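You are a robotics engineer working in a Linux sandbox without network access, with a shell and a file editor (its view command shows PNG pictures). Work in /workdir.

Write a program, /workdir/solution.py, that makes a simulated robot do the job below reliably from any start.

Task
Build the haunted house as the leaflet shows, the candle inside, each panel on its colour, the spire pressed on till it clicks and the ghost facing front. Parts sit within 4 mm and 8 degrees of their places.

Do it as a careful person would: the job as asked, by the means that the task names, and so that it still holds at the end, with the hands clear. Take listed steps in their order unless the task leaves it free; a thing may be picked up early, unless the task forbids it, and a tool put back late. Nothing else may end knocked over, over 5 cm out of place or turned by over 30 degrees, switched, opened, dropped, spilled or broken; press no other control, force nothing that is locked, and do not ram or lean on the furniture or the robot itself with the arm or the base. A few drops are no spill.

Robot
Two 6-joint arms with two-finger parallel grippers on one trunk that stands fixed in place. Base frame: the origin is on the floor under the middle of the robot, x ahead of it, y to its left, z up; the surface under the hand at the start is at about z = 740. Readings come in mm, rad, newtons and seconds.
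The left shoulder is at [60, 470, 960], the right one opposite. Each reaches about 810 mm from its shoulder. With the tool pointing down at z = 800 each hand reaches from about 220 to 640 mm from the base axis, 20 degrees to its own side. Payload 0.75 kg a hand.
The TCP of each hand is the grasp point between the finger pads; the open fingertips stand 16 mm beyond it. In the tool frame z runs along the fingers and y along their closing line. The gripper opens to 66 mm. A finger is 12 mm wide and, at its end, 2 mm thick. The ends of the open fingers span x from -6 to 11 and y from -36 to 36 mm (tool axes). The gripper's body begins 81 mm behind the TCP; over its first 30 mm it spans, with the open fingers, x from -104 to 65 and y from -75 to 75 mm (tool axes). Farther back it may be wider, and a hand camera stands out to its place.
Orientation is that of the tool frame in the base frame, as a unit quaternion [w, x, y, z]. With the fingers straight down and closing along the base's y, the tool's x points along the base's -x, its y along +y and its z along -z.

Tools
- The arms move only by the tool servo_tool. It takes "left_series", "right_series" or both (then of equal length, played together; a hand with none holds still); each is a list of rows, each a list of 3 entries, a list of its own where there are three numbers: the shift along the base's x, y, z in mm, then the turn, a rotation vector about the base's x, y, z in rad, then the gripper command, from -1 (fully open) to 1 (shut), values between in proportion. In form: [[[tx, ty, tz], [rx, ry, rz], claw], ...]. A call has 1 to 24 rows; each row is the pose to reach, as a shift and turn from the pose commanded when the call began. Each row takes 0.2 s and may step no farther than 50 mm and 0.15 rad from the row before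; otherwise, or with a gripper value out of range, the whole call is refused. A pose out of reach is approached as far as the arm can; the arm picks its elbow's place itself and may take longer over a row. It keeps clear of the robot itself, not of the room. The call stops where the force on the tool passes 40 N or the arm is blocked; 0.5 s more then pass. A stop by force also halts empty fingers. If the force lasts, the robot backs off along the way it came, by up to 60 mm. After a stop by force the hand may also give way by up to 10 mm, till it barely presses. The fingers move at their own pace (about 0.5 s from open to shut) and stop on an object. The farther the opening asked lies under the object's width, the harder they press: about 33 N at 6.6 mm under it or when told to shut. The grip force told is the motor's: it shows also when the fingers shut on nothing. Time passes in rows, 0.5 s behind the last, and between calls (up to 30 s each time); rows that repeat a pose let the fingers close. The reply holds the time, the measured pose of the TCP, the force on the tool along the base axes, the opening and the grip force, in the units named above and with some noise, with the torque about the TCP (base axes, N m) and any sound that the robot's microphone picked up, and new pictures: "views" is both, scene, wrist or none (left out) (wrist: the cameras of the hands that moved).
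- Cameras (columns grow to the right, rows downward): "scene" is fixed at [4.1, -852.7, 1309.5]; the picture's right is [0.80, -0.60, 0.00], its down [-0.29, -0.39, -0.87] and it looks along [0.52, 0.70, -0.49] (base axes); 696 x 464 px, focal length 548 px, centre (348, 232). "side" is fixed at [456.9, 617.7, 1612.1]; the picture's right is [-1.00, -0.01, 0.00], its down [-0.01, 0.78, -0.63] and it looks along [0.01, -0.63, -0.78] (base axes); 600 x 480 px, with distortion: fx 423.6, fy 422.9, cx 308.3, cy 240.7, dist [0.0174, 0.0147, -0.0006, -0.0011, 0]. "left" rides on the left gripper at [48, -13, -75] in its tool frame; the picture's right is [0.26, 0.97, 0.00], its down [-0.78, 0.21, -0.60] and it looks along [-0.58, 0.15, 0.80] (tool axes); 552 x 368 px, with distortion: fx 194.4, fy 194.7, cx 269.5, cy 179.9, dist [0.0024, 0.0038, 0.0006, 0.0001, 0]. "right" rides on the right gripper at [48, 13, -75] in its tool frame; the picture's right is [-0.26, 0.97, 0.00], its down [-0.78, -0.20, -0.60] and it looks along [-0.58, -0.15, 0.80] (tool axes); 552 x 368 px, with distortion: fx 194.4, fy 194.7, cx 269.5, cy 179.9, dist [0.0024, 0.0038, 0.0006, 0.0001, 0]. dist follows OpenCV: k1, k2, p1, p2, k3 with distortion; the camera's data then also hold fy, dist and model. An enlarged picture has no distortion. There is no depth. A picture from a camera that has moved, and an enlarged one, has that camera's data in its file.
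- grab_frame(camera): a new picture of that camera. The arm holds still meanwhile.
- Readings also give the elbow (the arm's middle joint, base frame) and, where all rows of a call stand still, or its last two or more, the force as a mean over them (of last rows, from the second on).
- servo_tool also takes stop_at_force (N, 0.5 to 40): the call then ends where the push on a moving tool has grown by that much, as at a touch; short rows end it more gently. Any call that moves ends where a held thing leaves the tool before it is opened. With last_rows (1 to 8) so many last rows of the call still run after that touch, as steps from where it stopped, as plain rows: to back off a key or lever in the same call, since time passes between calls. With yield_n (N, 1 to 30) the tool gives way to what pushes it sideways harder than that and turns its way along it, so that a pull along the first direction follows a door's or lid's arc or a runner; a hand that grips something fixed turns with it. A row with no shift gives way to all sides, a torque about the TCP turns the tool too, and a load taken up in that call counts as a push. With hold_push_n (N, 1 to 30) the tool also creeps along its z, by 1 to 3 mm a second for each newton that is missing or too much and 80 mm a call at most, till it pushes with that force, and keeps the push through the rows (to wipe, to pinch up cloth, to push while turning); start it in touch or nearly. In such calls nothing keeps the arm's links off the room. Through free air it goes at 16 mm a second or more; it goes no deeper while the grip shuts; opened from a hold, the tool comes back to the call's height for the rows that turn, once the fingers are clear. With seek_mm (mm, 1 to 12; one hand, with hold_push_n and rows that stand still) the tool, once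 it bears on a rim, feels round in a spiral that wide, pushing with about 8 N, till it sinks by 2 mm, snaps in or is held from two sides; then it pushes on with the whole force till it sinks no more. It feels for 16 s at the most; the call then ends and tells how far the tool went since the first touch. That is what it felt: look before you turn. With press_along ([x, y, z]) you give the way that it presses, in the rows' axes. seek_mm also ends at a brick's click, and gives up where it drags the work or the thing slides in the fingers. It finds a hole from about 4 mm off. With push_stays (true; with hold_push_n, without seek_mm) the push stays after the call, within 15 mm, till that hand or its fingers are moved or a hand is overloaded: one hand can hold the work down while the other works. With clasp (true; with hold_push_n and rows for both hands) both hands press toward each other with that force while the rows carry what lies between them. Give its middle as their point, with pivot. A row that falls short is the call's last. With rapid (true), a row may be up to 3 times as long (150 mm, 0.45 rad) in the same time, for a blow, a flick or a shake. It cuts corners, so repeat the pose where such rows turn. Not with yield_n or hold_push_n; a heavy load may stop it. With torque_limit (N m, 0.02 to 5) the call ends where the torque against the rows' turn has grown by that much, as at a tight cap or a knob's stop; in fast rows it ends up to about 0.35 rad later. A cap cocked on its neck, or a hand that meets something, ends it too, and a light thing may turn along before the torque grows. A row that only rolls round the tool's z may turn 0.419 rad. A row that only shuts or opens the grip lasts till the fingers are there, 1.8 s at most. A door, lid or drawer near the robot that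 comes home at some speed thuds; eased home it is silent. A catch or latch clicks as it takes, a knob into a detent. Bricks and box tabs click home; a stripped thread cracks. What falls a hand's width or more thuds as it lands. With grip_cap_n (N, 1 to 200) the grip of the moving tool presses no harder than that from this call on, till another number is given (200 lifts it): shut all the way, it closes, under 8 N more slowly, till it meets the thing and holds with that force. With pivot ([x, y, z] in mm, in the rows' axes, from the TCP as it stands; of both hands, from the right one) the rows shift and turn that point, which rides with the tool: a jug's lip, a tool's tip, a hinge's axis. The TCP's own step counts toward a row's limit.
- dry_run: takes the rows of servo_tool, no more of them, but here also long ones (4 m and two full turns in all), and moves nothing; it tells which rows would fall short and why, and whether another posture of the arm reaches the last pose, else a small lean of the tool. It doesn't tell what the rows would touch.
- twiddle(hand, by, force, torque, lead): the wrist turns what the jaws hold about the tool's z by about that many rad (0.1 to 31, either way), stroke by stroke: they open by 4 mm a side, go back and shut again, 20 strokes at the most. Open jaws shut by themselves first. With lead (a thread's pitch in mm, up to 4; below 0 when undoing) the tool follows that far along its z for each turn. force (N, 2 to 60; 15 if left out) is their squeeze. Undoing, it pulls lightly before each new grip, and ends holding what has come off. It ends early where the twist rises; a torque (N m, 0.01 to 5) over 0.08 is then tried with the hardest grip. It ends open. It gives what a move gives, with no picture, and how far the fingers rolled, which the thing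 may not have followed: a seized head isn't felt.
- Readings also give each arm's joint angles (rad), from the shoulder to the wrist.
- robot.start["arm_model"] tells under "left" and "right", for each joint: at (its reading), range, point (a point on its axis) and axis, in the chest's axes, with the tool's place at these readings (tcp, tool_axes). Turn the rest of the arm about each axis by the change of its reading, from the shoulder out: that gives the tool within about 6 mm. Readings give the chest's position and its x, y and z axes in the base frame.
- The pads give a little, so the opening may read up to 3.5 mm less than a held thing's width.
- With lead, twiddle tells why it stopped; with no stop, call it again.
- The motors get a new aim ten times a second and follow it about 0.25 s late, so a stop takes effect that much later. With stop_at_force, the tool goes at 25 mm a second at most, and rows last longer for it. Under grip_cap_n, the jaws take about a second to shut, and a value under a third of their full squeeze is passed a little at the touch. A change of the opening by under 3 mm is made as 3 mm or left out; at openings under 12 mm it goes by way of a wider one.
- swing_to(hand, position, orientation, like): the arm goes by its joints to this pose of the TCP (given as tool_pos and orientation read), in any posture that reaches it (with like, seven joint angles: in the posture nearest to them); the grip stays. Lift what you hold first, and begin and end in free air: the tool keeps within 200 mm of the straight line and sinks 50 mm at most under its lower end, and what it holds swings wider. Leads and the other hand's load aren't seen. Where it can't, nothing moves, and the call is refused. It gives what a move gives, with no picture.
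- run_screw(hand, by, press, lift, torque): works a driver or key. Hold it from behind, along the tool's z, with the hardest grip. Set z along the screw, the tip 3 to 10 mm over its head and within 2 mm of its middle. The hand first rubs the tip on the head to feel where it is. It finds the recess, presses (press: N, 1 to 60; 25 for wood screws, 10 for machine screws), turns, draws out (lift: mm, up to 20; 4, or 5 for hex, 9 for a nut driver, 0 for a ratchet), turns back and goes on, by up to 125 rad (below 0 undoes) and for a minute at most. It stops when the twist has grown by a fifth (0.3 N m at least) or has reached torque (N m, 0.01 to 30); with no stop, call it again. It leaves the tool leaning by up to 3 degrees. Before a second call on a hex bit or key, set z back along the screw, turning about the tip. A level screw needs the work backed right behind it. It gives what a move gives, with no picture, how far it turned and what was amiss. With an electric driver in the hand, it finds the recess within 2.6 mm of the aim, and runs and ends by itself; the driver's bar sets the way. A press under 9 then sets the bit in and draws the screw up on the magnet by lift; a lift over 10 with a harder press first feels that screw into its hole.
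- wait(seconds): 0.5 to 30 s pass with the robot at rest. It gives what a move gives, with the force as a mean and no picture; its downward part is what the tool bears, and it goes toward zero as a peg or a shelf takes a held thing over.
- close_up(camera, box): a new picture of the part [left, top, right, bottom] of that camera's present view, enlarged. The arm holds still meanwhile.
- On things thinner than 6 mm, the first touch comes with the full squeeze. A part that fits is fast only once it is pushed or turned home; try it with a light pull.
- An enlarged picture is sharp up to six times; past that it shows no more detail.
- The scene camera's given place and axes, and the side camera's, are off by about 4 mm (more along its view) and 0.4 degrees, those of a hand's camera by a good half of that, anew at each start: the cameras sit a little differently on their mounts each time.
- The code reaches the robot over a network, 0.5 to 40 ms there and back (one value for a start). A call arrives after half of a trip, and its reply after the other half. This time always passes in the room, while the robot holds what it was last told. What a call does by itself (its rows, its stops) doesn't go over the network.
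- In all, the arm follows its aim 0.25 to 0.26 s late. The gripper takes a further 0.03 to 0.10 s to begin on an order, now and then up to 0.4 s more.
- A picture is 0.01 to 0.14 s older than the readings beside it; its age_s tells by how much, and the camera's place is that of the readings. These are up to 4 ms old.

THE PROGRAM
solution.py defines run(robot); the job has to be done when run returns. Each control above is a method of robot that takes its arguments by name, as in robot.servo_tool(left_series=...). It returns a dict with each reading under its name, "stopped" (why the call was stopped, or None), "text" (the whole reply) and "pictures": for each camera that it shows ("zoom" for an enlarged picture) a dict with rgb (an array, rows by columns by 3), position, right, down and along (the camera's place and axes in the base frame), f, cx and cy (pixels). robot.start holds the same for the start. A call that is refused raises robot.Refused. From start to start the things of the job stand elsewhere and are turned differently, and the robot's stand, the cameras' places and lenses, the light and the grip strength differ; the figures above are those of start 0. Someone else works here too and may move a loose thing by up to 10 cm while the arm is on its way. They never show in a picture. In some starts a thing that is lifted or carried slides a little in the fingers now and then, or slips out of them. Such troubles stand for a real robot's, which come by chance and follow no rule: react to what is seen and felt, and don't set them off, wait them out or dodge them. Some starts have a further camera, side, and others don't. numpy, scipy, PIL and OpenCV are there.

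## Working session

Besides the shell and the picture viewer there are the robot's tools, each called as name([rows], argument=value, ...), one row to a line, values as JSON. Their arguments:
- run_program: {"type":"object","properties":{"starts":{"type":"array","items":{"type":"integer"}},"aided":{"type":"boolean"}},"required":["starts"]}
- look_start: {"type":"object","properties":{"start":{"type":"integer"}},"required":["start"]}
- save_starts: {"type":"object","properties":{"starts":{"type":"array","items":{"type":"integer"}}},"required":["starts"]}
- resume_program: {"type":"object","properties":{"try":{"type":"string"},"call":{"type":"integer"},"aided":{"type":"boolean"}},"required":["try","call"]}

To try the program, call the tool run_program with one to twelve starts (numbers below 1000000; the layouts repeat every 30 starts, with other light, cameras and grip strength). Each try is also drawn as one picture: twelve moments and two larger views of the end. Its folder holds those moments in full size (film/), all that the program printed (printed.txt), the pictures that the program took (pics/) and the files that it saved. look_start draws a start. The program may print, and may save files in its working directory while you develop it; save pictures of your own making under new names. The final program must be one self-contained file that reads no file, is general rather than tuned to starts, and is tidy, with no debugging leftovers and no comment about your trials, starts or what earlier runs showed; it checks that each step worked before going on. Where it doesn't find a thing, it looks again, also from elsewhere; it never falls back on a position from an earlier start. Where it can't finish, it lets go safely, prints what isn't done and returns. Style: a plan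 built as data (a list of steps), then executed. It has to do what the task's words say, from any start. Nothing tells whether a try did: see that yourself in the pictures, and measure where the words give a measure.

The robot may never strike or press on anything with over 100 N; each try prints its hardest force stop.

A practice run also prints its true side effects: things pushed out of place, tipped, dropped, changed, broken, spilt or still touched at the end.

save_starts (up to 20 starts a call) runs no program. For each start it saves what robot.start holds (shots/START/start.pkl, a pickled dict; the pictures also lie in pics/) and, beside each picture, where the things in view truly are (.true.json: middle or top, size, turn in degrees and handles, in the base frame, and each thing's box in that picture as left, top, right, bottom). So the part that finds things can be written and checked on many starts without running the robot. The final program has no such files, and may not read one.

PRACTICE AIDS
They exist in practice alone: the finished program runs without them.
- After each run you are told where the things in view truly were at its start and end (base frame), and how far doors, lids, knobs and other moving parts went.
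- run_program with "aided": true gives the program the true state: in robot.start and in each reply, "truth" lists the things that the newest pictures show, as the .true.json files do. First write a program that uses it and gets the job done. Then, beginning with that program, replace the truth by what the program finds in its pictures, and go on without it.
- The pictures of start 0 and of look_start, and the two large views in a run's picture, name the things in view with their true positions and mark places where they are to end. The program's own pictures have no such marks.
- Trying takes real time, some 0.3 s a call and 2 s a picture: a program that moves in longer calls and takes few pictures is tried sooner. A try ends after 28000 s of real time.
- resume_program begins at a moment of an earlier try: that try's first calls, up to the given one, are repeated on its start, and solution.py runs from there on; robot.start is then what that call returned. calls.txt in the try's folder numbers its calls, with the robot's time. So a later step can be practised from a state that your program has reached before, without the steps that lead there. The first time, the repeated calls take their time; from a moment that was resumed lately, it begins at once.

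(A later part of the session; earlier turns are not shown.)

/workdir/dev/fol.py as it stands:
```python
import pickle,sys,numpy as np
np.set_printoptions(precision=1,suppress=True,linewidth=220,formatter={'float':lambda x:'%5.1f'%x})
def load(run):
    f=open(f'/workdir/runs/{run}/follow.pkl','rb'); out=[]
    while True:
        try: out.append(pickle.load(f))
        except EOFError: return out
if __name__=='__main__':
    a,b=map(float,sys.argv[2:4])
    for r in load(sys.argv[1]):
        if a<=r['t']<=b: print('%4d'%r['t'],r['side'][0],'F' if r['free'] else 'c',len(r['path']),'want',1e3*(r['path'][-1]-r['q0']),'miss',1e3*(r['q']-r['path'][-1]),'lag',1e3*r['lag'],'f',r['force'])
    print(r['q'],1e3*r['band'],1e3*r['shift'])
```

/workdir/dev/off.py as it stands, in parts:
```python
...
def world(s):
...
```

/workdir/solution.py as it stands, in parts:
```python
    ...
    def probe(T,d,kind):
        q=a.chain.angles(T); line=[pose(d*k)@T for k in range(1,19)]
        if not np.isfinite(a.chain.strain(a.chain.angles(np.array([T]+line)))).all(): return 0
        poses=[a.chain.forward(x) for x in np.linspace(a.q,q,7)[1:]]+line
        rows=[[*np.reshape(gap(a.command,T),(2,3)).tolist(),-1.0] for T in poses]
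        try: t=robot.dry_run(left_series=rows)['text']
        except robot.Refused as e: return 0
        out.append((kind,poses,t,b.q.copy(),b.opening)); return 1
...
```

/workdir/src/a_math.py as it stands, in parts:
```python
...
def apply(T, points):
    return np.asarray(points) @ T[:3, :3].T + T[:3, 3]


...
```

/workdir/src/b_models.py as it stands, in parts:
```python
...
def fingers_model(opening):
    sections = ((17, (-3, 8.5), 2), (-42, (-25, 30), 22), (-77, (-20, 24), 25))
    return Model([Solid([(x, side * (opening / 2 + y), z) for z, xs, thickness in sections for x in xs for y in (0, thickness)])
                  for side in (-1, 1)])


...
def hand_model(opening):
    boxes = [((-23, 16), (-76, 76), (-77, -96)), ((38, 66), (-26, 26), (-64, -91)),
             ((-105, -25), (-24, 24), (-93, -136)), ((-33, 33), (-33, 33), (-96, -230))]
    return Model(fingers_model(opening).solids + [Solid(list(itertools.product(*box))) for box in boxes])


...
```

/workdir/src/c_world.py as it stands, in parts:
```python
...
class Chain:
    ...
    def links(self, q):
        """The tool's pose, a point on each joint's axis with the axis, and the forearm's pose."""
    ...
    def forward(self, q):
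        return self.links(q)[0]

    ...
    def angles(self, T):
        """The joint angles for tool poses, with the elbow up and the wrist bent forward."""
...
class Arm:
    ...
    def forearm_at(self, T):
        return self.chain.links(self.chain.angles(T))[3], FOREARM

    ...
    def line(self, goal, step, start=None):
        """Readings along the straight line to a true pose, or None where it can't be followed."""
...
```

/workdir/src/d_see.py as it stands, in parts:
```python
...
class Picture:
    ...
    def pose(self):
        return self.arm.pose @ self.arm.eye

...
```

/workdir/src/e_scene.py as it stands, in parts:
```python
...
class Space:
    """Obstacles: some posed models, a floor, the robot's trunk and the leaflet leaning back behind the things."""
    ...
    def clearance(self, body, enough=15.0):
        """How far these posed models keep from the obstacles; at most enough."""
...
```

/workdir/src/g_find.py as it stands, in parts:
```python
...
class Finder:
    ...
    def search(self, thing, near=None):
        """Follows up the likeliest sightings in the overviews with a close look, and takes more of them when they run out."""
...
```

```bash
cd /workdir/dev; cat > t31.py <<'E'
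from off import *
import re,collections
rb,sc=world(0); a,b=sc.arms
for run in ('020_start0','020_start4'):
    D=pickle.load(open(f'../runs/{run}/probe.pkl','rb')); rows=[]; why=collections.Counter()
    im=np.full((700,1500,3),255,np.uint8)
    for kind,poses,t,qb,ob in D:
        m=re.search(r'\(row (\d+): ([^;]*); short by (\S+) mm',t); why[kind,m and m.group(2)]+=1
        k=int(m.group(1))-1 if m else 23
        if k<=6: continue
        if kind=='body':
            T=poses[k]
            if m: T=pose((float(m.group(3)),0,0))@T
            q=a.chain.angles(T); hand,_,_,fore=a.chain.links(q); piv=a.chain.links(q)[1]
            P=np.r_[apply(hand,hand_model(66).cloud),apply(fore,FOREARM.cloud)]
            H=apply(hand,hand_model(66).corners); 
            rows.append((bool(m),*piv[3],H[:,0].min(),*H[H[:,0].argmin()][1:],piv[2][0],piv[2][1]))
        else:
            Tb=b.chain.forward(qb); T=poses[k]
            sp=Space([(Tb,hand_model(4)),b.forearm_at(Tb)],0)
            c=[round(sp.clearance([(P,hand_model(66))],60)) for P in (poses[k-1],T)]
            c2=round(Space([(Tb,fingers_model(4))],0).clearance([(T,fingers_model(66))],60))
            print('hand',bool(m),c,c2,m and m.group(2)[-20:],end=' | ')
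    print(why)
    rows=np.array(rows); hit=rows[rows[:,0]>0]
    np.set_printoptions(precision=0,formatter={'float':lambda x:'%5d'%x})
    print(hit[np.argsort(hit[:,2])][:,1:])
    free=rows[rows[:,0]==0]; print('free',free[np.argsort(free[:,2])][::3,1:])
E
python t31.py
```

```text
hand False [-10, -11] -11 None | hand False [-31, -24] -5 None | hand True [-19, -21] 10 d meet the other arm | hand False [-11, -11] -11 None | hand False [-11, -13] -3 None | hand False [-7, -12] -8 None | hand False [-12, -13] -11 None | hand False [-3, -6] -6 None | hand False [-13, -13] -7 None | hand False [-6, -6] -6 None | hand False [-11, -11] -11 None | hand False [-11, -13] -10 None | hand False [-1, -1] -1 None | hand False [-12, -12] -12 None | hand False [-20, -19] 2 None | hand False [17, 16] 16 None | hand False [11, 11] 11 None | hand False [0, -2] -2 None | hand False [6, 6] 6 None | hand False [-11, -11] -11 None | hand False [-11, -11] -11 None | hand False [-1, -4] 12 None | hand False [-20, -20] -4 None | hand False [7, 7] 7 None | hand False [-19, -20] 4 None | hand False [-3, -7] 13 None | hand False [-3, -3] -3 None | hand False [-20, -20] -10 None | hand False [6, 6] 6 None | hand False [-4, -6] -6 None | hand False [2, 1] 1 None | hand False [-10, -11] -11 None | hand False [-6, -7] -7 None | hand False [-7, -15] -2 None | hand False [-1, -3] -1 None | hand False [-13, -11] -2 None | hand False [5, 4] 4 None | hand True [-16, -18] -9 d meet the other arm | hand False [-11, -11] -11 None | hand False [1, -1] -1 None | hand False [3, 8] 8 None | hand False [1, -1] -1 None | hand False [8, 7] 8 None | hand False [5, 3] 3 None | hand False [2, -1] -1 None | hand False [0, -1] -1 None | hand False [5, 0] 0 None | hand False [-4, -6] -6 None | hand False [-13, -6] -1 None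 | hand False [-4, -6] -3 None | hand False [-16, -20] -10 None | hand False [4, 2] 2 None | hand False [-12, -9] 11 None | hand False [-11, -10] -10 None | hand False [-20, -20] 6 None | hand False [-19, -21] -1 None | hand False [-6, -7] -7 None | hand False [-13, -13] -11 None | hand False [-9, -13] -1 None | hand False [-14, -12] -9 None | hand False [0, -2] -2 None | hand False [-11, -11] -11 None | hand False [-5, -5] -5 None | hand False [9, 9] 9 None | hand False [-14, -13] -1 None | hand False [-3, -3] -3 None | hand False [-21, -21] -11 None | hand True [-9, -9] 16 d meet the other arm | hand False [-11, -11] -11 None | hand False [-7, -8] -5 None | hand False [-3, -5] -5 None | hand False [-17, -9] 2 None | hand False [5, -3] 11 None | hand False [-4, -5] -5 None | hand False [-14, -15] 0 None | hand False [-3, -7] -2 None | hand False [-6, -7] -7 None | hand False [-7, -8] -8 None | hand False [-8, -8] -8 None | Counter({('body', "the arm would meet the robot's body"): 88, ('body', None): 85, ('hand', None): 76, ('body', 'joint 6 at its end (1 is at the shoulder)'): 16, ('hand', 'joint 6 at its end (1 is at the shoulder)'): 12, ('body', 'joint 2 at its end (1 is at the shoulder)'): 5, ('hand', 'the arm would meet the other arm'): 5, ('body', "the arm can't take that pose from this posture"): 4, ('hand', 'joint 4 at its end (1 is at the shoulder)'): 3, ('body', 'joint 4 at its end (1 is at the shoulder)'): 1, ('body', 'the arm is stretched'): 1})
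[[  165   -60  1039    76   -28   928   109   219]
 [  107   -36   918    59   -64   912    85   200]
 [  247   -18  1036   149   -40   920   147   242]
 [  167   -15   966    63   -99   909   114   225]
 [  247     7   941   170    34   811   157   229]
 [  224     7   951   170    -2   961   144   232]
 [  216    10   819   172    43   817   154   193]
 [  238    32   836   177   128   774   167   205]
 [  221    35   813   136    14   723   160   198]
 [  266    44   975   158    60   868   162   259]
 [  254    57   939   170    58   811   162   252]
 [  228    71   876   167    95   769   161   230]
 [  259    72   901   178    29   816   173   244]
 [  169    83   897   114    92   901   125   239]
 [  156   117   901   112   140   876   119   252]
 [  161   127   955   115   157   967   112   290]
 [  205   144   847   150   143   858   163   237]
 [  201   144   983   108   122   903   126   317]
 [  197   160   917   153   129   928   143   281]
 [  220   172   955   119   147   886   144   313]
 [  100   174   992    45   171   985    77   344]
 [  199   185   831   146   172   719   173   239]
 [  250   186   947   157   181   826   163   316]
 [  139   196  1038    85   202  1051    81   394]
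 [  141   197   906   100   161   893   116   280]
 [  276   266   992   154   313   928   151   383]
 [  165   296  1041    77   236   941    61   466]
 [  162   299  1090    83   372  1016    35   510]
 [  153   305  1046   103   319  1066    52   483]
 [  220   310   964   164   313   968   141   388]
 [  241   315   984   162   355   869   134   406]
 [  197   315  1013   133   386   924    87   439]
 [  164   323   902   114   319   878   168   318]
 [  206   330   837   160   341   866   242   296]
 [  204   338   884   159   371   884   214   329]
 [  137   348  1006    86   328  1015    56   475]
 [  228   349   987   161   358   876   120   426]
 [  218   354   859   163   299   762   249   332]
 [  168   382  1042   118   400  1059     6   513]
 [  116   389  1099    72   359  1084   -44   619]
 [  139   408  1042    63   345   956   -39   546]
 [  218   416   867   158   400   759   278   395]
 [  168   423  1091   109   459   982   -76   528]
 [  127   451  1140    44   477  1050  -160   531]
 [  136   499  1122    85   494  1143  -138   393]
 [  164   521  1075   107   500   961   -64   408]
 [  155   547  1123    47   621  1045   -65   368]
 [  220   550  1037   145   494   946    46   463]
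 [  252   556   891   166   640   808   243   552]]
free [[   93   -83  1036    50   -57  1011    75   205]
 [   94   -37  1127    35   -30  1017    74   257]
 [   56   -29  1170   -71   -54  1089    58   269]
 [   88   -15   983    -2  -127   970    73   232]
 [  116    -3  1198    63    14  1080    80   294]
 [   89    28  1174     5    65  1061    69   322]
 [   99    45  1222    -7    49  1112    71   344]
 [  117    48  1157    73    20  1139    78   336]
 [   69    79  1245    -7   127  1151    62   379]
 [   87    91  1179    11    38  1095    66   381]
 [   71   108  1064   -46    57   996    63   350]
 [   91   133  1157    30   118  1048    65   414]
 [   83   163  1192    28   153  1196    61   453]
 [   71   170  1075    24   192  1055    62   407]
 [   46   178  1163     1   210  1160    59   459]
 [  115   195  1233    43   188  1098    56   487]
 [   49   206   994  -132   136   893    55   367]
 [   95   223  1136    43   209  1122    56   491]
 [   73   236  1065    -4   219   962    60   459]
 [   84   250  1213   -43   170  1193    51   545]
 [   79   252  1232   -18   268  1156    52   550]
 [  116   261  1152    18   236  1047    43   532]
 [  109   271  1151   -20   244  1075    41   544]
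 [   71   321  1217    19   315  1236    47   619]
 [   51   357  1235   -29   341  1116    73   654]
 [   53   385  1197   -54   305  1126    76   683]
 [   73   467  1117    11   570  1070  -217   527]
 [   88   480  1248    39   507  1244  -172   381]
 [   84   556  1249    33   547  1229     4   273]]
hand False [1, -2] -2 None | hand False [-6, -8] -8 None | hand False [-3, -4] -4 None | hand True [-12, -9] -6 d meet the other arm | hand False [10, 10] 10 None | hand False [-4, -6] -6 None | hand False [-6, -6] -6 None | hand False [2, 1] 1 None | hand False [-9, -11] -11 None | hand False [-6, -7] -7 None | hand False [-3, -5] -5 None | hand False [-2, -7] 0 None | hand False [-2, -4] -4 None | hand False [-20, -19] 21 None | hand False [-10, -11] -11 None | hand False [13, 11] 11 None | hand False [7, 4] 4 None | hand False [6, 5] 5 None | hand False [-6, -10] -8 None | hand False [-7, -9] -9 None | hand False [8, 7] 7 None | hand False [-7, -8] -8 None | hand False [10, 8] 8 None | hand False [9, 5] 5 None | hand False [2, -1] -1 None | hand False [15, 11] 11 None | hand False [0, -1] -1 None | hand False [6, 3] 3 None | hand False [-1, -4] -4 None | hand False [-7, -7] -7 None | hand False [8, 6] 6 None | hand False [5, 2] 2 None | hand False [-2, -3] -3 None | hand False [11, 7] 7 None | hand False [5, 4] 4 None | hand False [-9, -11] -11 None | hand False [6, 4] 4 None | hand False [-5, -6] -6 None | hand False [-7, -7] -7 None | hand False [-4, -6] -6 None | hand False [1, 1] 1 None | hand False [-8, -8] -8 None | hand False [6, 6] 6 None | hand False [6, 4] 4 None | hand False [-9, -9] 2 None | hand False [-12, -13] -1 None | hand False [-4, -6] -6 None | hand False [-2, -4] -4 None | hand False [-21, -17] -8 None | hand False [-2, -3] -3 None | hand False [-11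, -12] -12 None | hand False [14, 14] 14 None | hand False [-2, -3] -3 None | hand False [-9, -9] -8 None | hand False [9, 9] 9 None | hand False [3, 1] 1 None | hand False [-11, -11] -11 None | hand False [-17, -20] -7 None | hand False [-7, -9] -9 None | hand False [10, 7] 7 None | hand False [-7, -8] -8 None | hand False [-14, -8] 20 None | hand False [-10, -11] -11 None | hand False [9, 8] 8 None | hand False [-10, -9] -9 None | hand False [-4, -6] -6 None | hand False [-1, -3] -3 None | hand False [-19, -20] 8 None | hand False [-11, -12] -11 None | hand False [-6, -6] -6 None | hand False [-2, -2] -2 None | hand False [-7, -8] -8 None | hand False [-6, -7] -7 None | hand False [8, 6] 6 None | hand False [-1, -5] -4 None | hand False [-2, -2] -2 None | hand False [-10, -12] -8 None | hand False [-8, -10] -10 None | hand False [-20, -21] -6 None | hand False [-2, -4] -4 None | hand False [-18, -20] -6 None | hand False [3, 2] 2 None | hand False [9, 9] 9 None | hand False [-9, -10] -10 None | Counter({('body', None): 95, ('body', "the arm would meet the robot's body"): 85, ('hand', None): 83, ('body', 'joint 6 at its end (1 is at the shoulder)'): 16, ('hand', 'joint 6 at its end (1 is at the shoulder)'): 9, ('body', 'joint 2 at its end (1 is at the shoulder)'): 2, ('hand', 'the arm would meet the other arm'): 2, ('body', "the arm can't take that pose from this posture"): 1, ('body', 'joint 4 at its end (1 is at the shoulder)'): 1, ('hand', "the arm can't take that pose from this posture"): 1, ('hand', 'joint 4 at its end (1 is at the shoulder)'): 1})
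[[  219   -80  1015    99   -66   923   138   200]
 [  243   -51   922   160   -56   794   155   198]
 [  270   -44   974   153  -104   897   165   212]
 [  221   -44   995   146   -42   862   139   218]
 [   65   -37   968    12   -25   957    62   215]
 [  250   -36   897   176   -23   790   161   199]
 [  174   -24   906   118   -27   901   121   202]
 [  166    -5  1002   124    27  1019   110   244]
 [  199     5   965    96   -90   926   130   235]
 [  232    32   805   179    33   789   167   197]
 [  233    34  1039   150    10   922   136   277]
 [  209    44   817   140    69   709   154   200]
 [  256    44  1037   150    30   938   146   281]
 [  163    49   945   111    68   950   114   248]
 [  192    68   859   141    77   879   142   219]
 [  262    71   968   166    18   873   161   270]
 [  177    73   872   128    98   859   132   224]
 [  210    80   815   156    76   805   161   208]
 [  196    94  1035   103    53   962   115   316]
 [  196   104   989   148    48   883   124   299]
 [  203   105   971   147   192   893   131   290]
 [  241   107   957    52   208   910   153   283]
 [  221   114   919   176   207   841   152   266]
 [  208   170   838   154   159   840   173   240]
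 [  210   175   801   154   171   798   184   225]
 [  195   201   988   139   185   872   119   352]
 [  218   206   994   151   246   890   127   357]
 [  230   210   947   176   251   836   154   326]
 [  262   215   986   129   192   917   151   354]
 [  114   241  1016    60   233  1029    73   411]
 [  200   247   815   147   258   804   200   247]
 [  248   272  1007   139   172   971   126   400]
 [  197   276   890   147   294   908   177   304]
 [  167   278  1023   110   359   940    79   435]
 [  235   281  1003   157   268   880   121   404]
 [  205   296   825   148   259   720   225   271]
 [  226   298   958    28   250   878   150   377]
 [  269   301   848   177   200   799   248   318]
 [  125   312  1027    70   306  1033    55   479]
 [  222   331  1030   113   426  1006    79   453]
 [  221   333  1058   114   414  1003    55   473]
 [  232   344  1097    83   428   959    30   491]
 [  116   356  1034    60   360  1032    27   536]
 [  164   359  1099    38   337  1017   -15   549]
 [  219   381  1060   122   397   953    25   488]
 [  235   389  1000   157   399   895   102   450]
 [  239   398   873   177   358   765   264   388]
 [  127   415  1048    74   428  1039   -63   569]
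 [  179   416  1056    69   371   970   -30   510]
 [  182   422  1139    89   416  1017   -86   526]
 [  209   440  1071   111   383   971   -24   486]
 [  159   449  1133    91   441  1023  -127   508]
 [  141   464  1169    62   485  1067  -157   483]
 [  177   472  1084   122   458   967   -84   466]
 [  166   473  1065    78   413   967   -83   464]
 [  272   489   873   173   387   843   278   489]
 [  156   495  1187    48   511  1080  -133   418]
 [  174   523  1092    94   541   972   -65   411]
 [  167   526  1056   112   498   942   -39   417]
 [  261   531   895   121   685   825   246   526]]
free [[   55   -93  1049   -68   -87   959    57   200]
 [   64   -80  1112   -80  -218  1020    62   218]
 [   89   -53  1118   -15   -20  1024    72   242]
 [   59   -40  1163   -17  -108  1061    59   258]
 [  115   -33  1147    41  -122  1058    82   262]
 [   81   -20  1056   -18    -3   982    69   253]
 [   56    -8   930  -152   -60   890    58   215]
 [  104    21  1195   -89   -36  1110    75   318]
 [   49    24  1204     0     5  1223    56   323]
 [   64    45  1092   -56   -30  1042    61   315]
 [   50    62  1170   -36   -33  1104    57   353]
 [   70    78   944    27    53   921    65   260]
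 [   42   105  1242  -163    46  1196    56   404]
 [  109   113  1099    58   109  1122    73   371]
 [   47   128  1023  -153   188   959    55   339]
 [   84   138  1128     5   116  1008    64   407]
 [   59   156  1216    15   151  1182    59   452]
 [   49   164  1038     0   140  1029    56   376]
 [   44   184  1084   -33   179   980    57   425]
 [  113   223  1155    30   114  1106    54   496]
 [   80   242  1193     0   254  1074    54   534]
 [   51   255  1142  -108   132  1056    62   531]
 [   72   287  1173    25   312  1157    52   577]
 [   71   291   952    27   289   918    67   358]
 [   60   309  1174    -7   283  1039    59   602]
 [  111   311  1223   -12   299  1135    19   596]
 [  102   327  1058    54   350  1043    37   544]
 [   46   341  1164   -49   323  1057    76   634]
 [   52   376  1192  -112   240  1144    76   675]
 [  101   414  1229     7   394  1119   -74   648]
 [   45   508  1170    -7   503  1152   153   231]
 [  119   532  1152    74   530  1185   -86   315]]
```

```bash
cd /workdir/dev; cat > t31.py <<'E'
from off import *
import re,collections
rb,sc=world(0); a,b=sc.arms
hits=[];frees=[]
for run in ('020_start0','020_start4'):
    D=pickle.load(open(f'../runs/{run}/probe.pkl','rb'))
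    for kind,poses,t,qb,ob in D:
        m=re.search(r'\(row (\d+): ([^;]*); short by (\S+) mm',t)
        k=int(m.group(1))-1 if m else 23
        if m and 'joint 6' in m.group(2): print(k,a.chain.angles(np.array(poses[max(k-1,0):k+1]))[:,[3,4,5]].ravel())
        if k<=6 or kind!='body' or (m and 'body' not in m.group(2)): continue
        T=poses[k]
        if m: hits.append(pose((float(m.group(3)),0,0))@T)
        else: frees.append(T)
print(a.chain.limits)
H=hand_model(66)
def pts(T):
    fore=a.forearm_at(T)[0]; return np.r_[apply(T,H.corners),apply(fore,FOREARM.corners)]
def cl(T):
    fore=a.forearm_at(T)[0]; return np.r_[apply(T,H.cloud),apply(fore,FOREARM.cloud)]
for f in (pts,cl):
  PH=np.array([f(T) for T in hits]); PF=np.array([f(T) for T in frees])
  def d(P,X,Z,R,Z1):
    box=np.maximum(P[...,0]-X,P[...,2]-Z); cyl=np.maximum(np.hypot(P[...,0]-60,np.abs(P[...,1])-470)-R,P[...,2]-Z1)
    return np.minimum(box,cyl).min(-1)
  res=[]
  for X in (160,170,180,190):
    for Z in (860,880,900,920,940):
        for R in (90,110,130):
            for Z1 in (1010,1040,1070):
                h=d(PH,X,Z,R,Z1); res.append((np.percentile(h,97)-np.percentile(h,20),X,Z,R,Z1,np.percentile(h,[0,20,50,90,97,100]),(d(PF,X,Z,R,Z1)<0).mean()))
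  for r in sorted(res,key=lambda r:r[0])[:5]: print(r)
E
python t31.py | tail -32
```

```text
5 [ 0.03  1.48 -2.11  0.04  1.49 -2.61]
5 [ 0.04  0.59 -2.38  0.05  0.42 -2.93]
4 [ 0.04  1.29 -1.73  0.05  1.25 -2.26]
4 [-0.1   0.97 -1.8  -0.12  0.85 -2.35]
4 [ 0.1   1.43 -1.82  0.12  1.42 -2.37]
3 [-1.1   1.19 -1.23 -1.47  1.11 -1.77]
5 [-0.26  0.89 -1.61 -0.31  0.78 -2.02]
5 [-1.12  1.27 -1.31 -1.34  1.23 -1.61]
4 [-0.11  0.84 -1.86 -0.13  0.68 -2.37]
5 [-1.09  1.26 -1.05 -1.3   1.21 -1.29]
5 [-0.35  1.22 -1.69 -0.42  1.16 -2.07]
5 [-0.41  0.87 -1.72 -0.48  0.75 -2.09]
5 [-1.01  1.48 -1.37 -1.21  1.48 -1.67]
5 [-1.07  1.1  -0.9  -1.28  1.03 -1.11]
4 [-0.87  1.11 -1.19 -1.09  1.01 -1.53]
4 [ 0.08  1.39 -1.91  0.1   1.37 -2.43]
[[-3.05  3.05]
 [-1.82  1.22]
 [ 0.03  3.11]
 [-3.05  3.05]
 [-1.83  2.2 ]
 [-3.05  3.05]]
(np.float64(26.380980775931654), 190, 880, 90, 1010, array([-54.92, -33.35, -21.17, -10.94,  -6.97,  -2.31]), np.float64(0.25))
(np.float64(27.0757222483322), 190, 880, 90, 1040, array([-57.91, -35.76, -23.64, -11.16,  -8.69,  -2.31]), np.float64(0.3))
(np.float64(27.2636017507936), 190, 860, 90, 1010, array([-53.29, -30.13, -17.94,  -7.08,  -2.87,   3.93]), np.float64(0.19444444444444445))
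(np.float64(28.009821251930006), 190, 900, 90, 1010, array([-68.38, -39.28, -26.97, -13.13, -11.27,  -5.81]), np.float64(0.3111111111111111))
(np.float64(28.114818526454524), 190, 880, 90, 1070, array([-68.35, -36.8 , -23.64, -11.16,  -8.69,  -2.31]), np.float64(0.34444444444444444))
(np.float64(23.09932373306397), 190, 880, 90, 1010, array([-54.92, -35.37, -25.95, -13.26, -12.27,  -5.81]), np.float64(0.2611111111111111))
(np.float64(23.762352664546512), 190, 880, 90, 1040, array([-57.91, -36.2 , -26.5 , -13.51, -12.44, -11.22]), np.float64(0.32222222222222224))
(np.float64(24.75582714897561), 190, 860, 90, 1010, array([-53.29, -30.82, -19.97, -11.45,  -6.06,   2.75]), np.float64(0.20555555555555555))
(np.float64(25.284171976548027), 180, 860, 90, 1010, array([-43.29, -26.89, -14.34,  -2.9 ,  -1.6 ,   2.91]), np.float64(0.20555555555555555))
(np.float64(25.71105252545876), 190, 860, 90, 1040, array([-57.91, -32.84, -20.67, -11.55,  -7.13,   2.75]), np.float64(0.26666666666666666))
```

```bash
cd /workdir/dev; cat > t32.py <<'E'
from fol import *
import cv2
runs=sys.argv[1:]
im=np.full((6*260,4*450,3),255,np.uint8)
for c,run in enumerate(runs):
    R=load(run)
    for j in range(6):
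        for r in R:
            if not r['free'] or len(r['path'])==0: continue
            P=np.r_[[r['q0']],r['path']]; d=P[-1,j]-P[max(len(P)-3,0),j]; mv=r['q'][j]-r['q0'][j]
            if abs(d)<2e-3 or abs(mv)<2e-3: continue
            x=r['w'][j]*[0,40,60,150,200,300][j]+([225,20,100,225,225,225][j]) if j else r['q'][0]*100+225
            y=130-r['lag'][j]*1e3*[5,2.5,4,5,5,5][j]+[0,70,0,0,0,0][j]
            col=(255,0,0) if d>0 else (0,0,255)
            cv2.circle(im,(int(c*450+x),int(j*260+y)),3 if len(P)>3 else 2,col,-1 if r['side']=='left' else 1)
        y0=j*260+130+[0,70,0,0,0,0][j]
        for k in (-20,-10,0,10,20,40): cv2.line(im,(c*450,int(y0-k*[5,2.5,4,5,5,5][j])),(c*450+440,int(y0-k*[5,2.5,4,5,5,5][j])),(0,0,0) if k==0 else (220,220,220),1)
cv2.imwrite('../v/a.png',im)
E
python t32.py 017_start0 017_start7 017_start8
```

```text
(no output)
```

View /workdir/v/a.png

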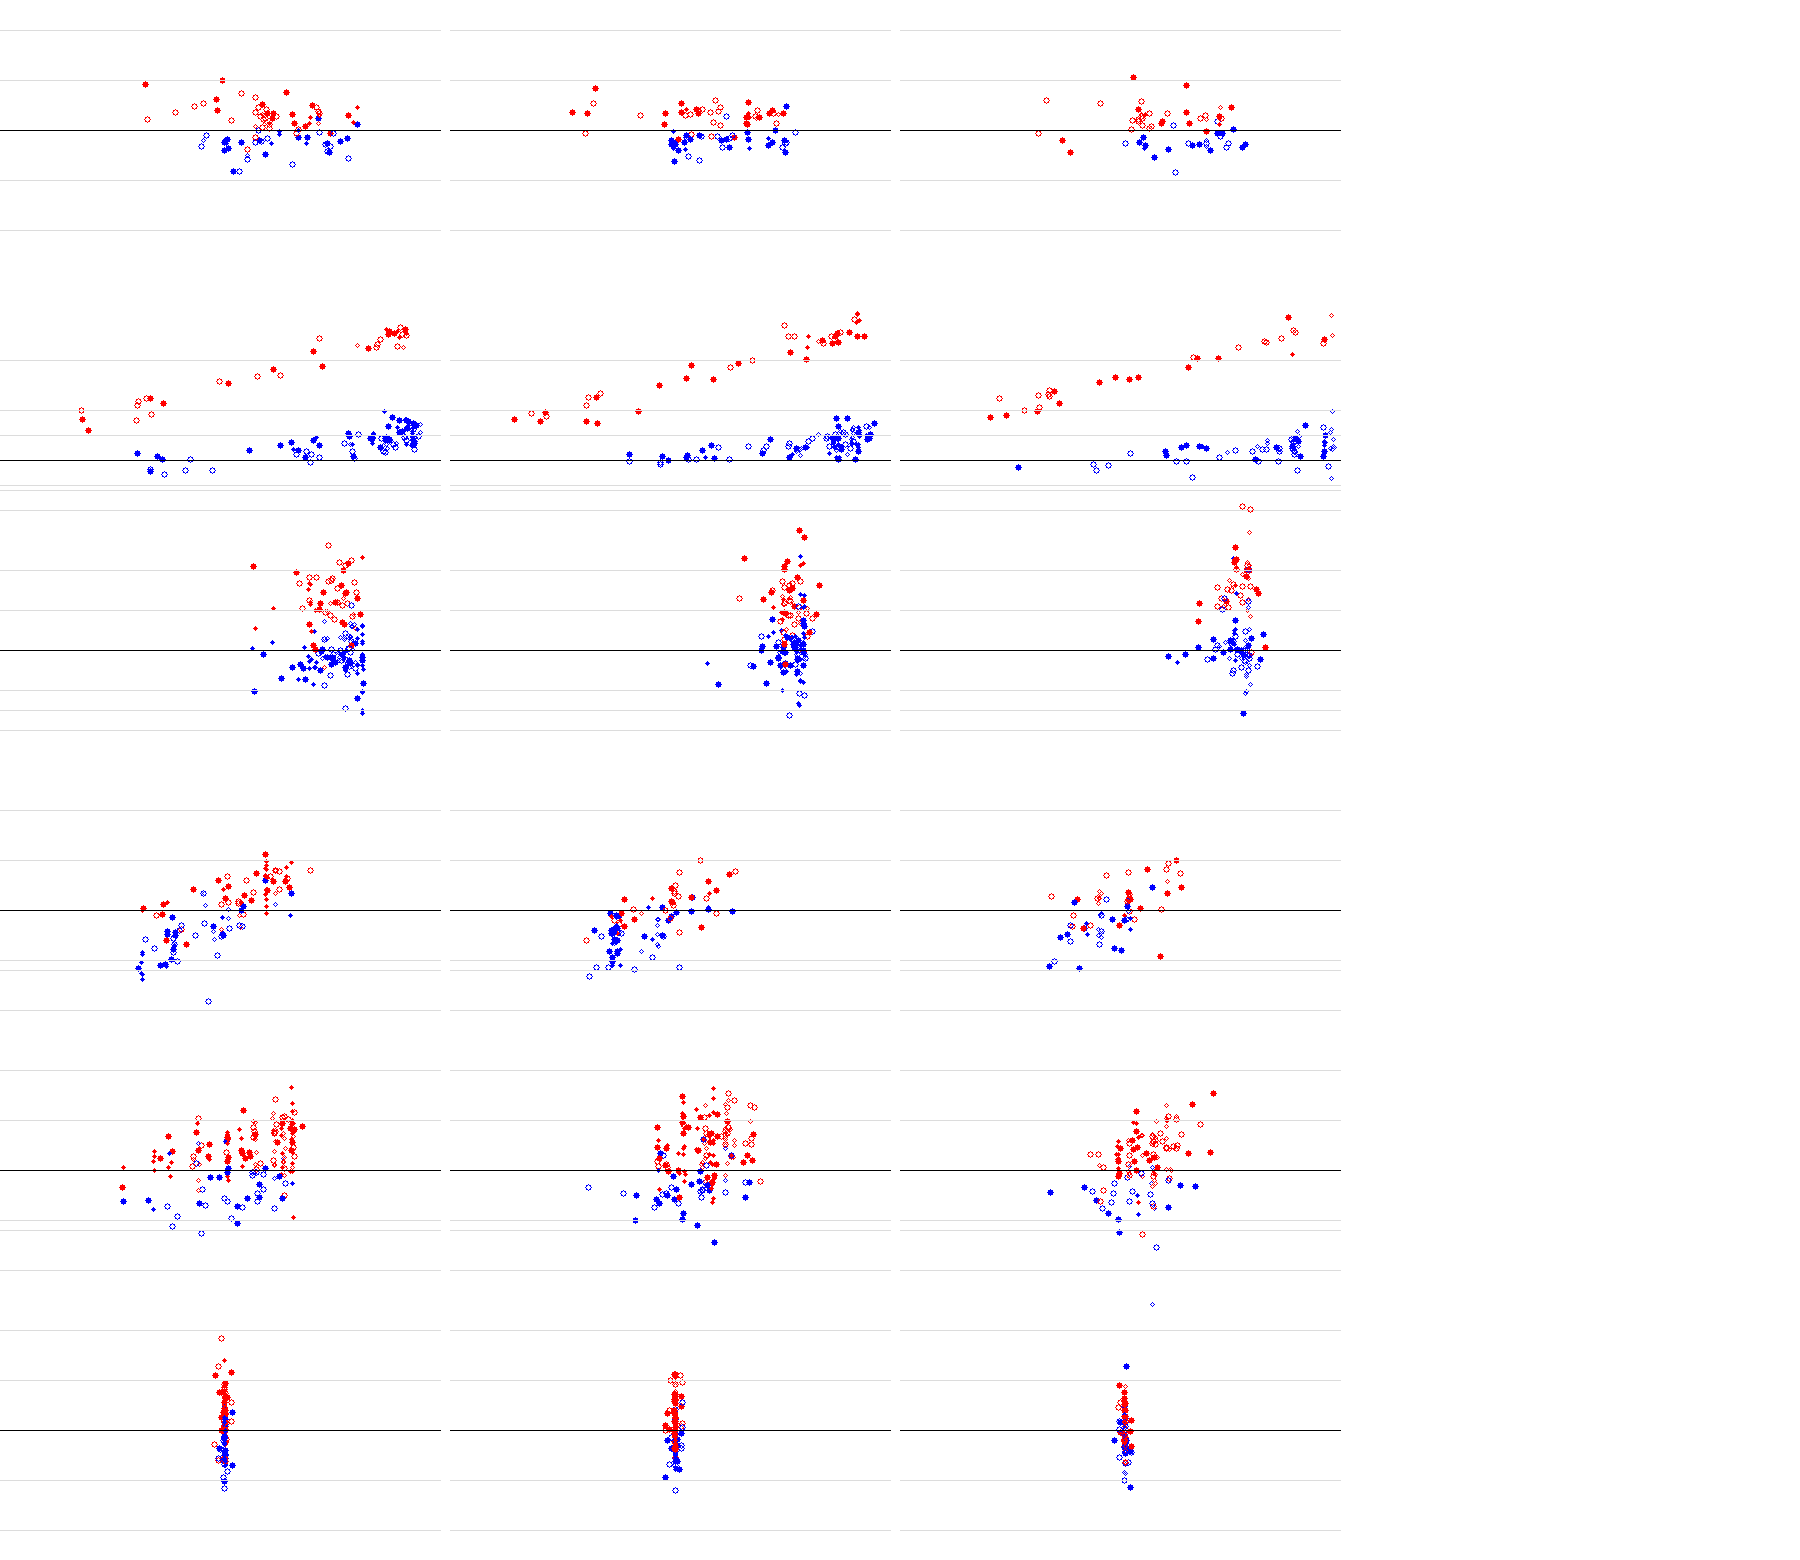

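```bash
cd /workdir/dev; cat > t33.py <<'E'
from fol import *
import cv2
runs=sys.argv[1:]
im=np.full((6*200,1800,3),255,np.uint8)
S={j:[] for j in range(6)}
for c,run in enumerate(runs):
  for side in ('left','right'):
    R=[r for r in load(run) if r['side']==side]
    for j in range(6):
        seq=[]
        for n,r in enumerate(R):
            if len(r['path'])==0: continue
            P=np.r_[[r['q0']],r['path']]; d=P[-1,j]-P[max(len(P)-3,0),j]; mv=r['q'][j]-r['q0'][j]
            big=np.abs(P[-1]-P[0]).max()>0.25
            if c==0 and side=='left' and big: cv2.line(im,(n*9,j*200),(n*9,j*200+200),(200,255,200),1)
            if not r['free'] or abs(d)<2e-3 or abs(mv)<2e-3: continue
            k=0 if d>0 else 1
            w=r['w']; nb=1e-3*np.array([[-2.5,-2+1.1*w[1],-6,-3+8*w[3],-4+8*w[4],-4],[2.5,6+4.9*w[1],12,3+8*w[3],6+8*w[4],4]])
            res=(r['lag'][j]-nb[k,j])*1e3; seq.append((res,k,big,len(P),r['shift'][k,j]*1e3))
            if c==0 and side=='left': cv2.circle(im,(n*9,int(j*200+100-res*5)),3,(255,0,0) if k==0 else (0,0,255),-1)
        cv2.line(im,(0,j*200+100),(1800,j*200+100),(0,0,0),1)
        S[j].append(np.array(seq))
for j in range(6):
    A=np.concatenate(S[j]); P=np.concatenate([np.c_[s[:-1],s[1:]] for s in S[j]])
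    o='%d mean %.1f %.1f sd %.1f  cur-model sd %.1f'%(j,A[A[:,1]==0,0].mean(),A[A[:,1]==1,0].mean(),A[:,0].std(),(A[:,0]-A[:,4]).std())
    for name,m in (('same',(P[:,1]==P[:,6])&(P[:,7]==0)),('flip',(P[:,1]!=P[:,6])&(P[:,7]==0)),('big',P[:,7]==1)):
        o+=' | %s n%d r %.2f sd %.1f diff %.1f'%(name,m.sum(),np.corrcoef(P[m,0],P[m,5])[0,1],P[m,5].std(),(P[m,5]-P[m,0]).std())
    print(o)
cv2.imwrite('../v/a.png',im)
E
python t33.py 017_start0 017_start7 017_start8
```

```text
0 mean 0.0 0.3 sd 2.3  cur-model sd 2.6 | same n56 r -0.13 sd 1.3 diff 2.1 | flip n27 r 0.25 sd 1.4 diff 2.1 | big n146 r -0.17 sd 2.5 diff 3.9
1 mean -1.2 -0.3 sd 3.8  cur-model sd 3.6 | same n160 r 0.32 sd 3.2 diff 4.1 | flip n63 r 0.03 sd 3.9 diff 5.3 | big n164 r -0.19 sd 4.3 diff 6.3
2 mean 5.5 1.5 sd 6.5  cur-model sd 6.2 | same n172 r 0.21 sd 6.1 diff 8.2 | flip n82 r 0.21 sd 7.6 diff 9.7 | big n164 r 0.03 sd 6.3 diff 8.0
3 mean -0.1 -0.7 sd 3.4  cur-model sd 3.5 | same n82 r 0.30 sd 3.4 diff 3.8 | flip n48 r 0.22 sd 2.7 diff 3.9 | big n140 r 0.04 sd 3.5 diff 4.9
4 mean -0.7 -2.6 sd 4.7  cur-model sd 4.9 | same n207 r 0.30 sd 4.9 diff 5.9 | flip n69 r -0.18 sd 5.7 diff 8.6 | big n161 r 0.04 sd 3.9 diff 5.2
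5 mean 1.0 -1.4 sd 4.3  cur-model sd 4.4 | same n127 r 0.26 sd 4.0 diff 4.7 | flip n48 r -0.13 sd 3.9 diff 6.6 | big n148 r 0.01 sd 4.5 diff 6.3
```

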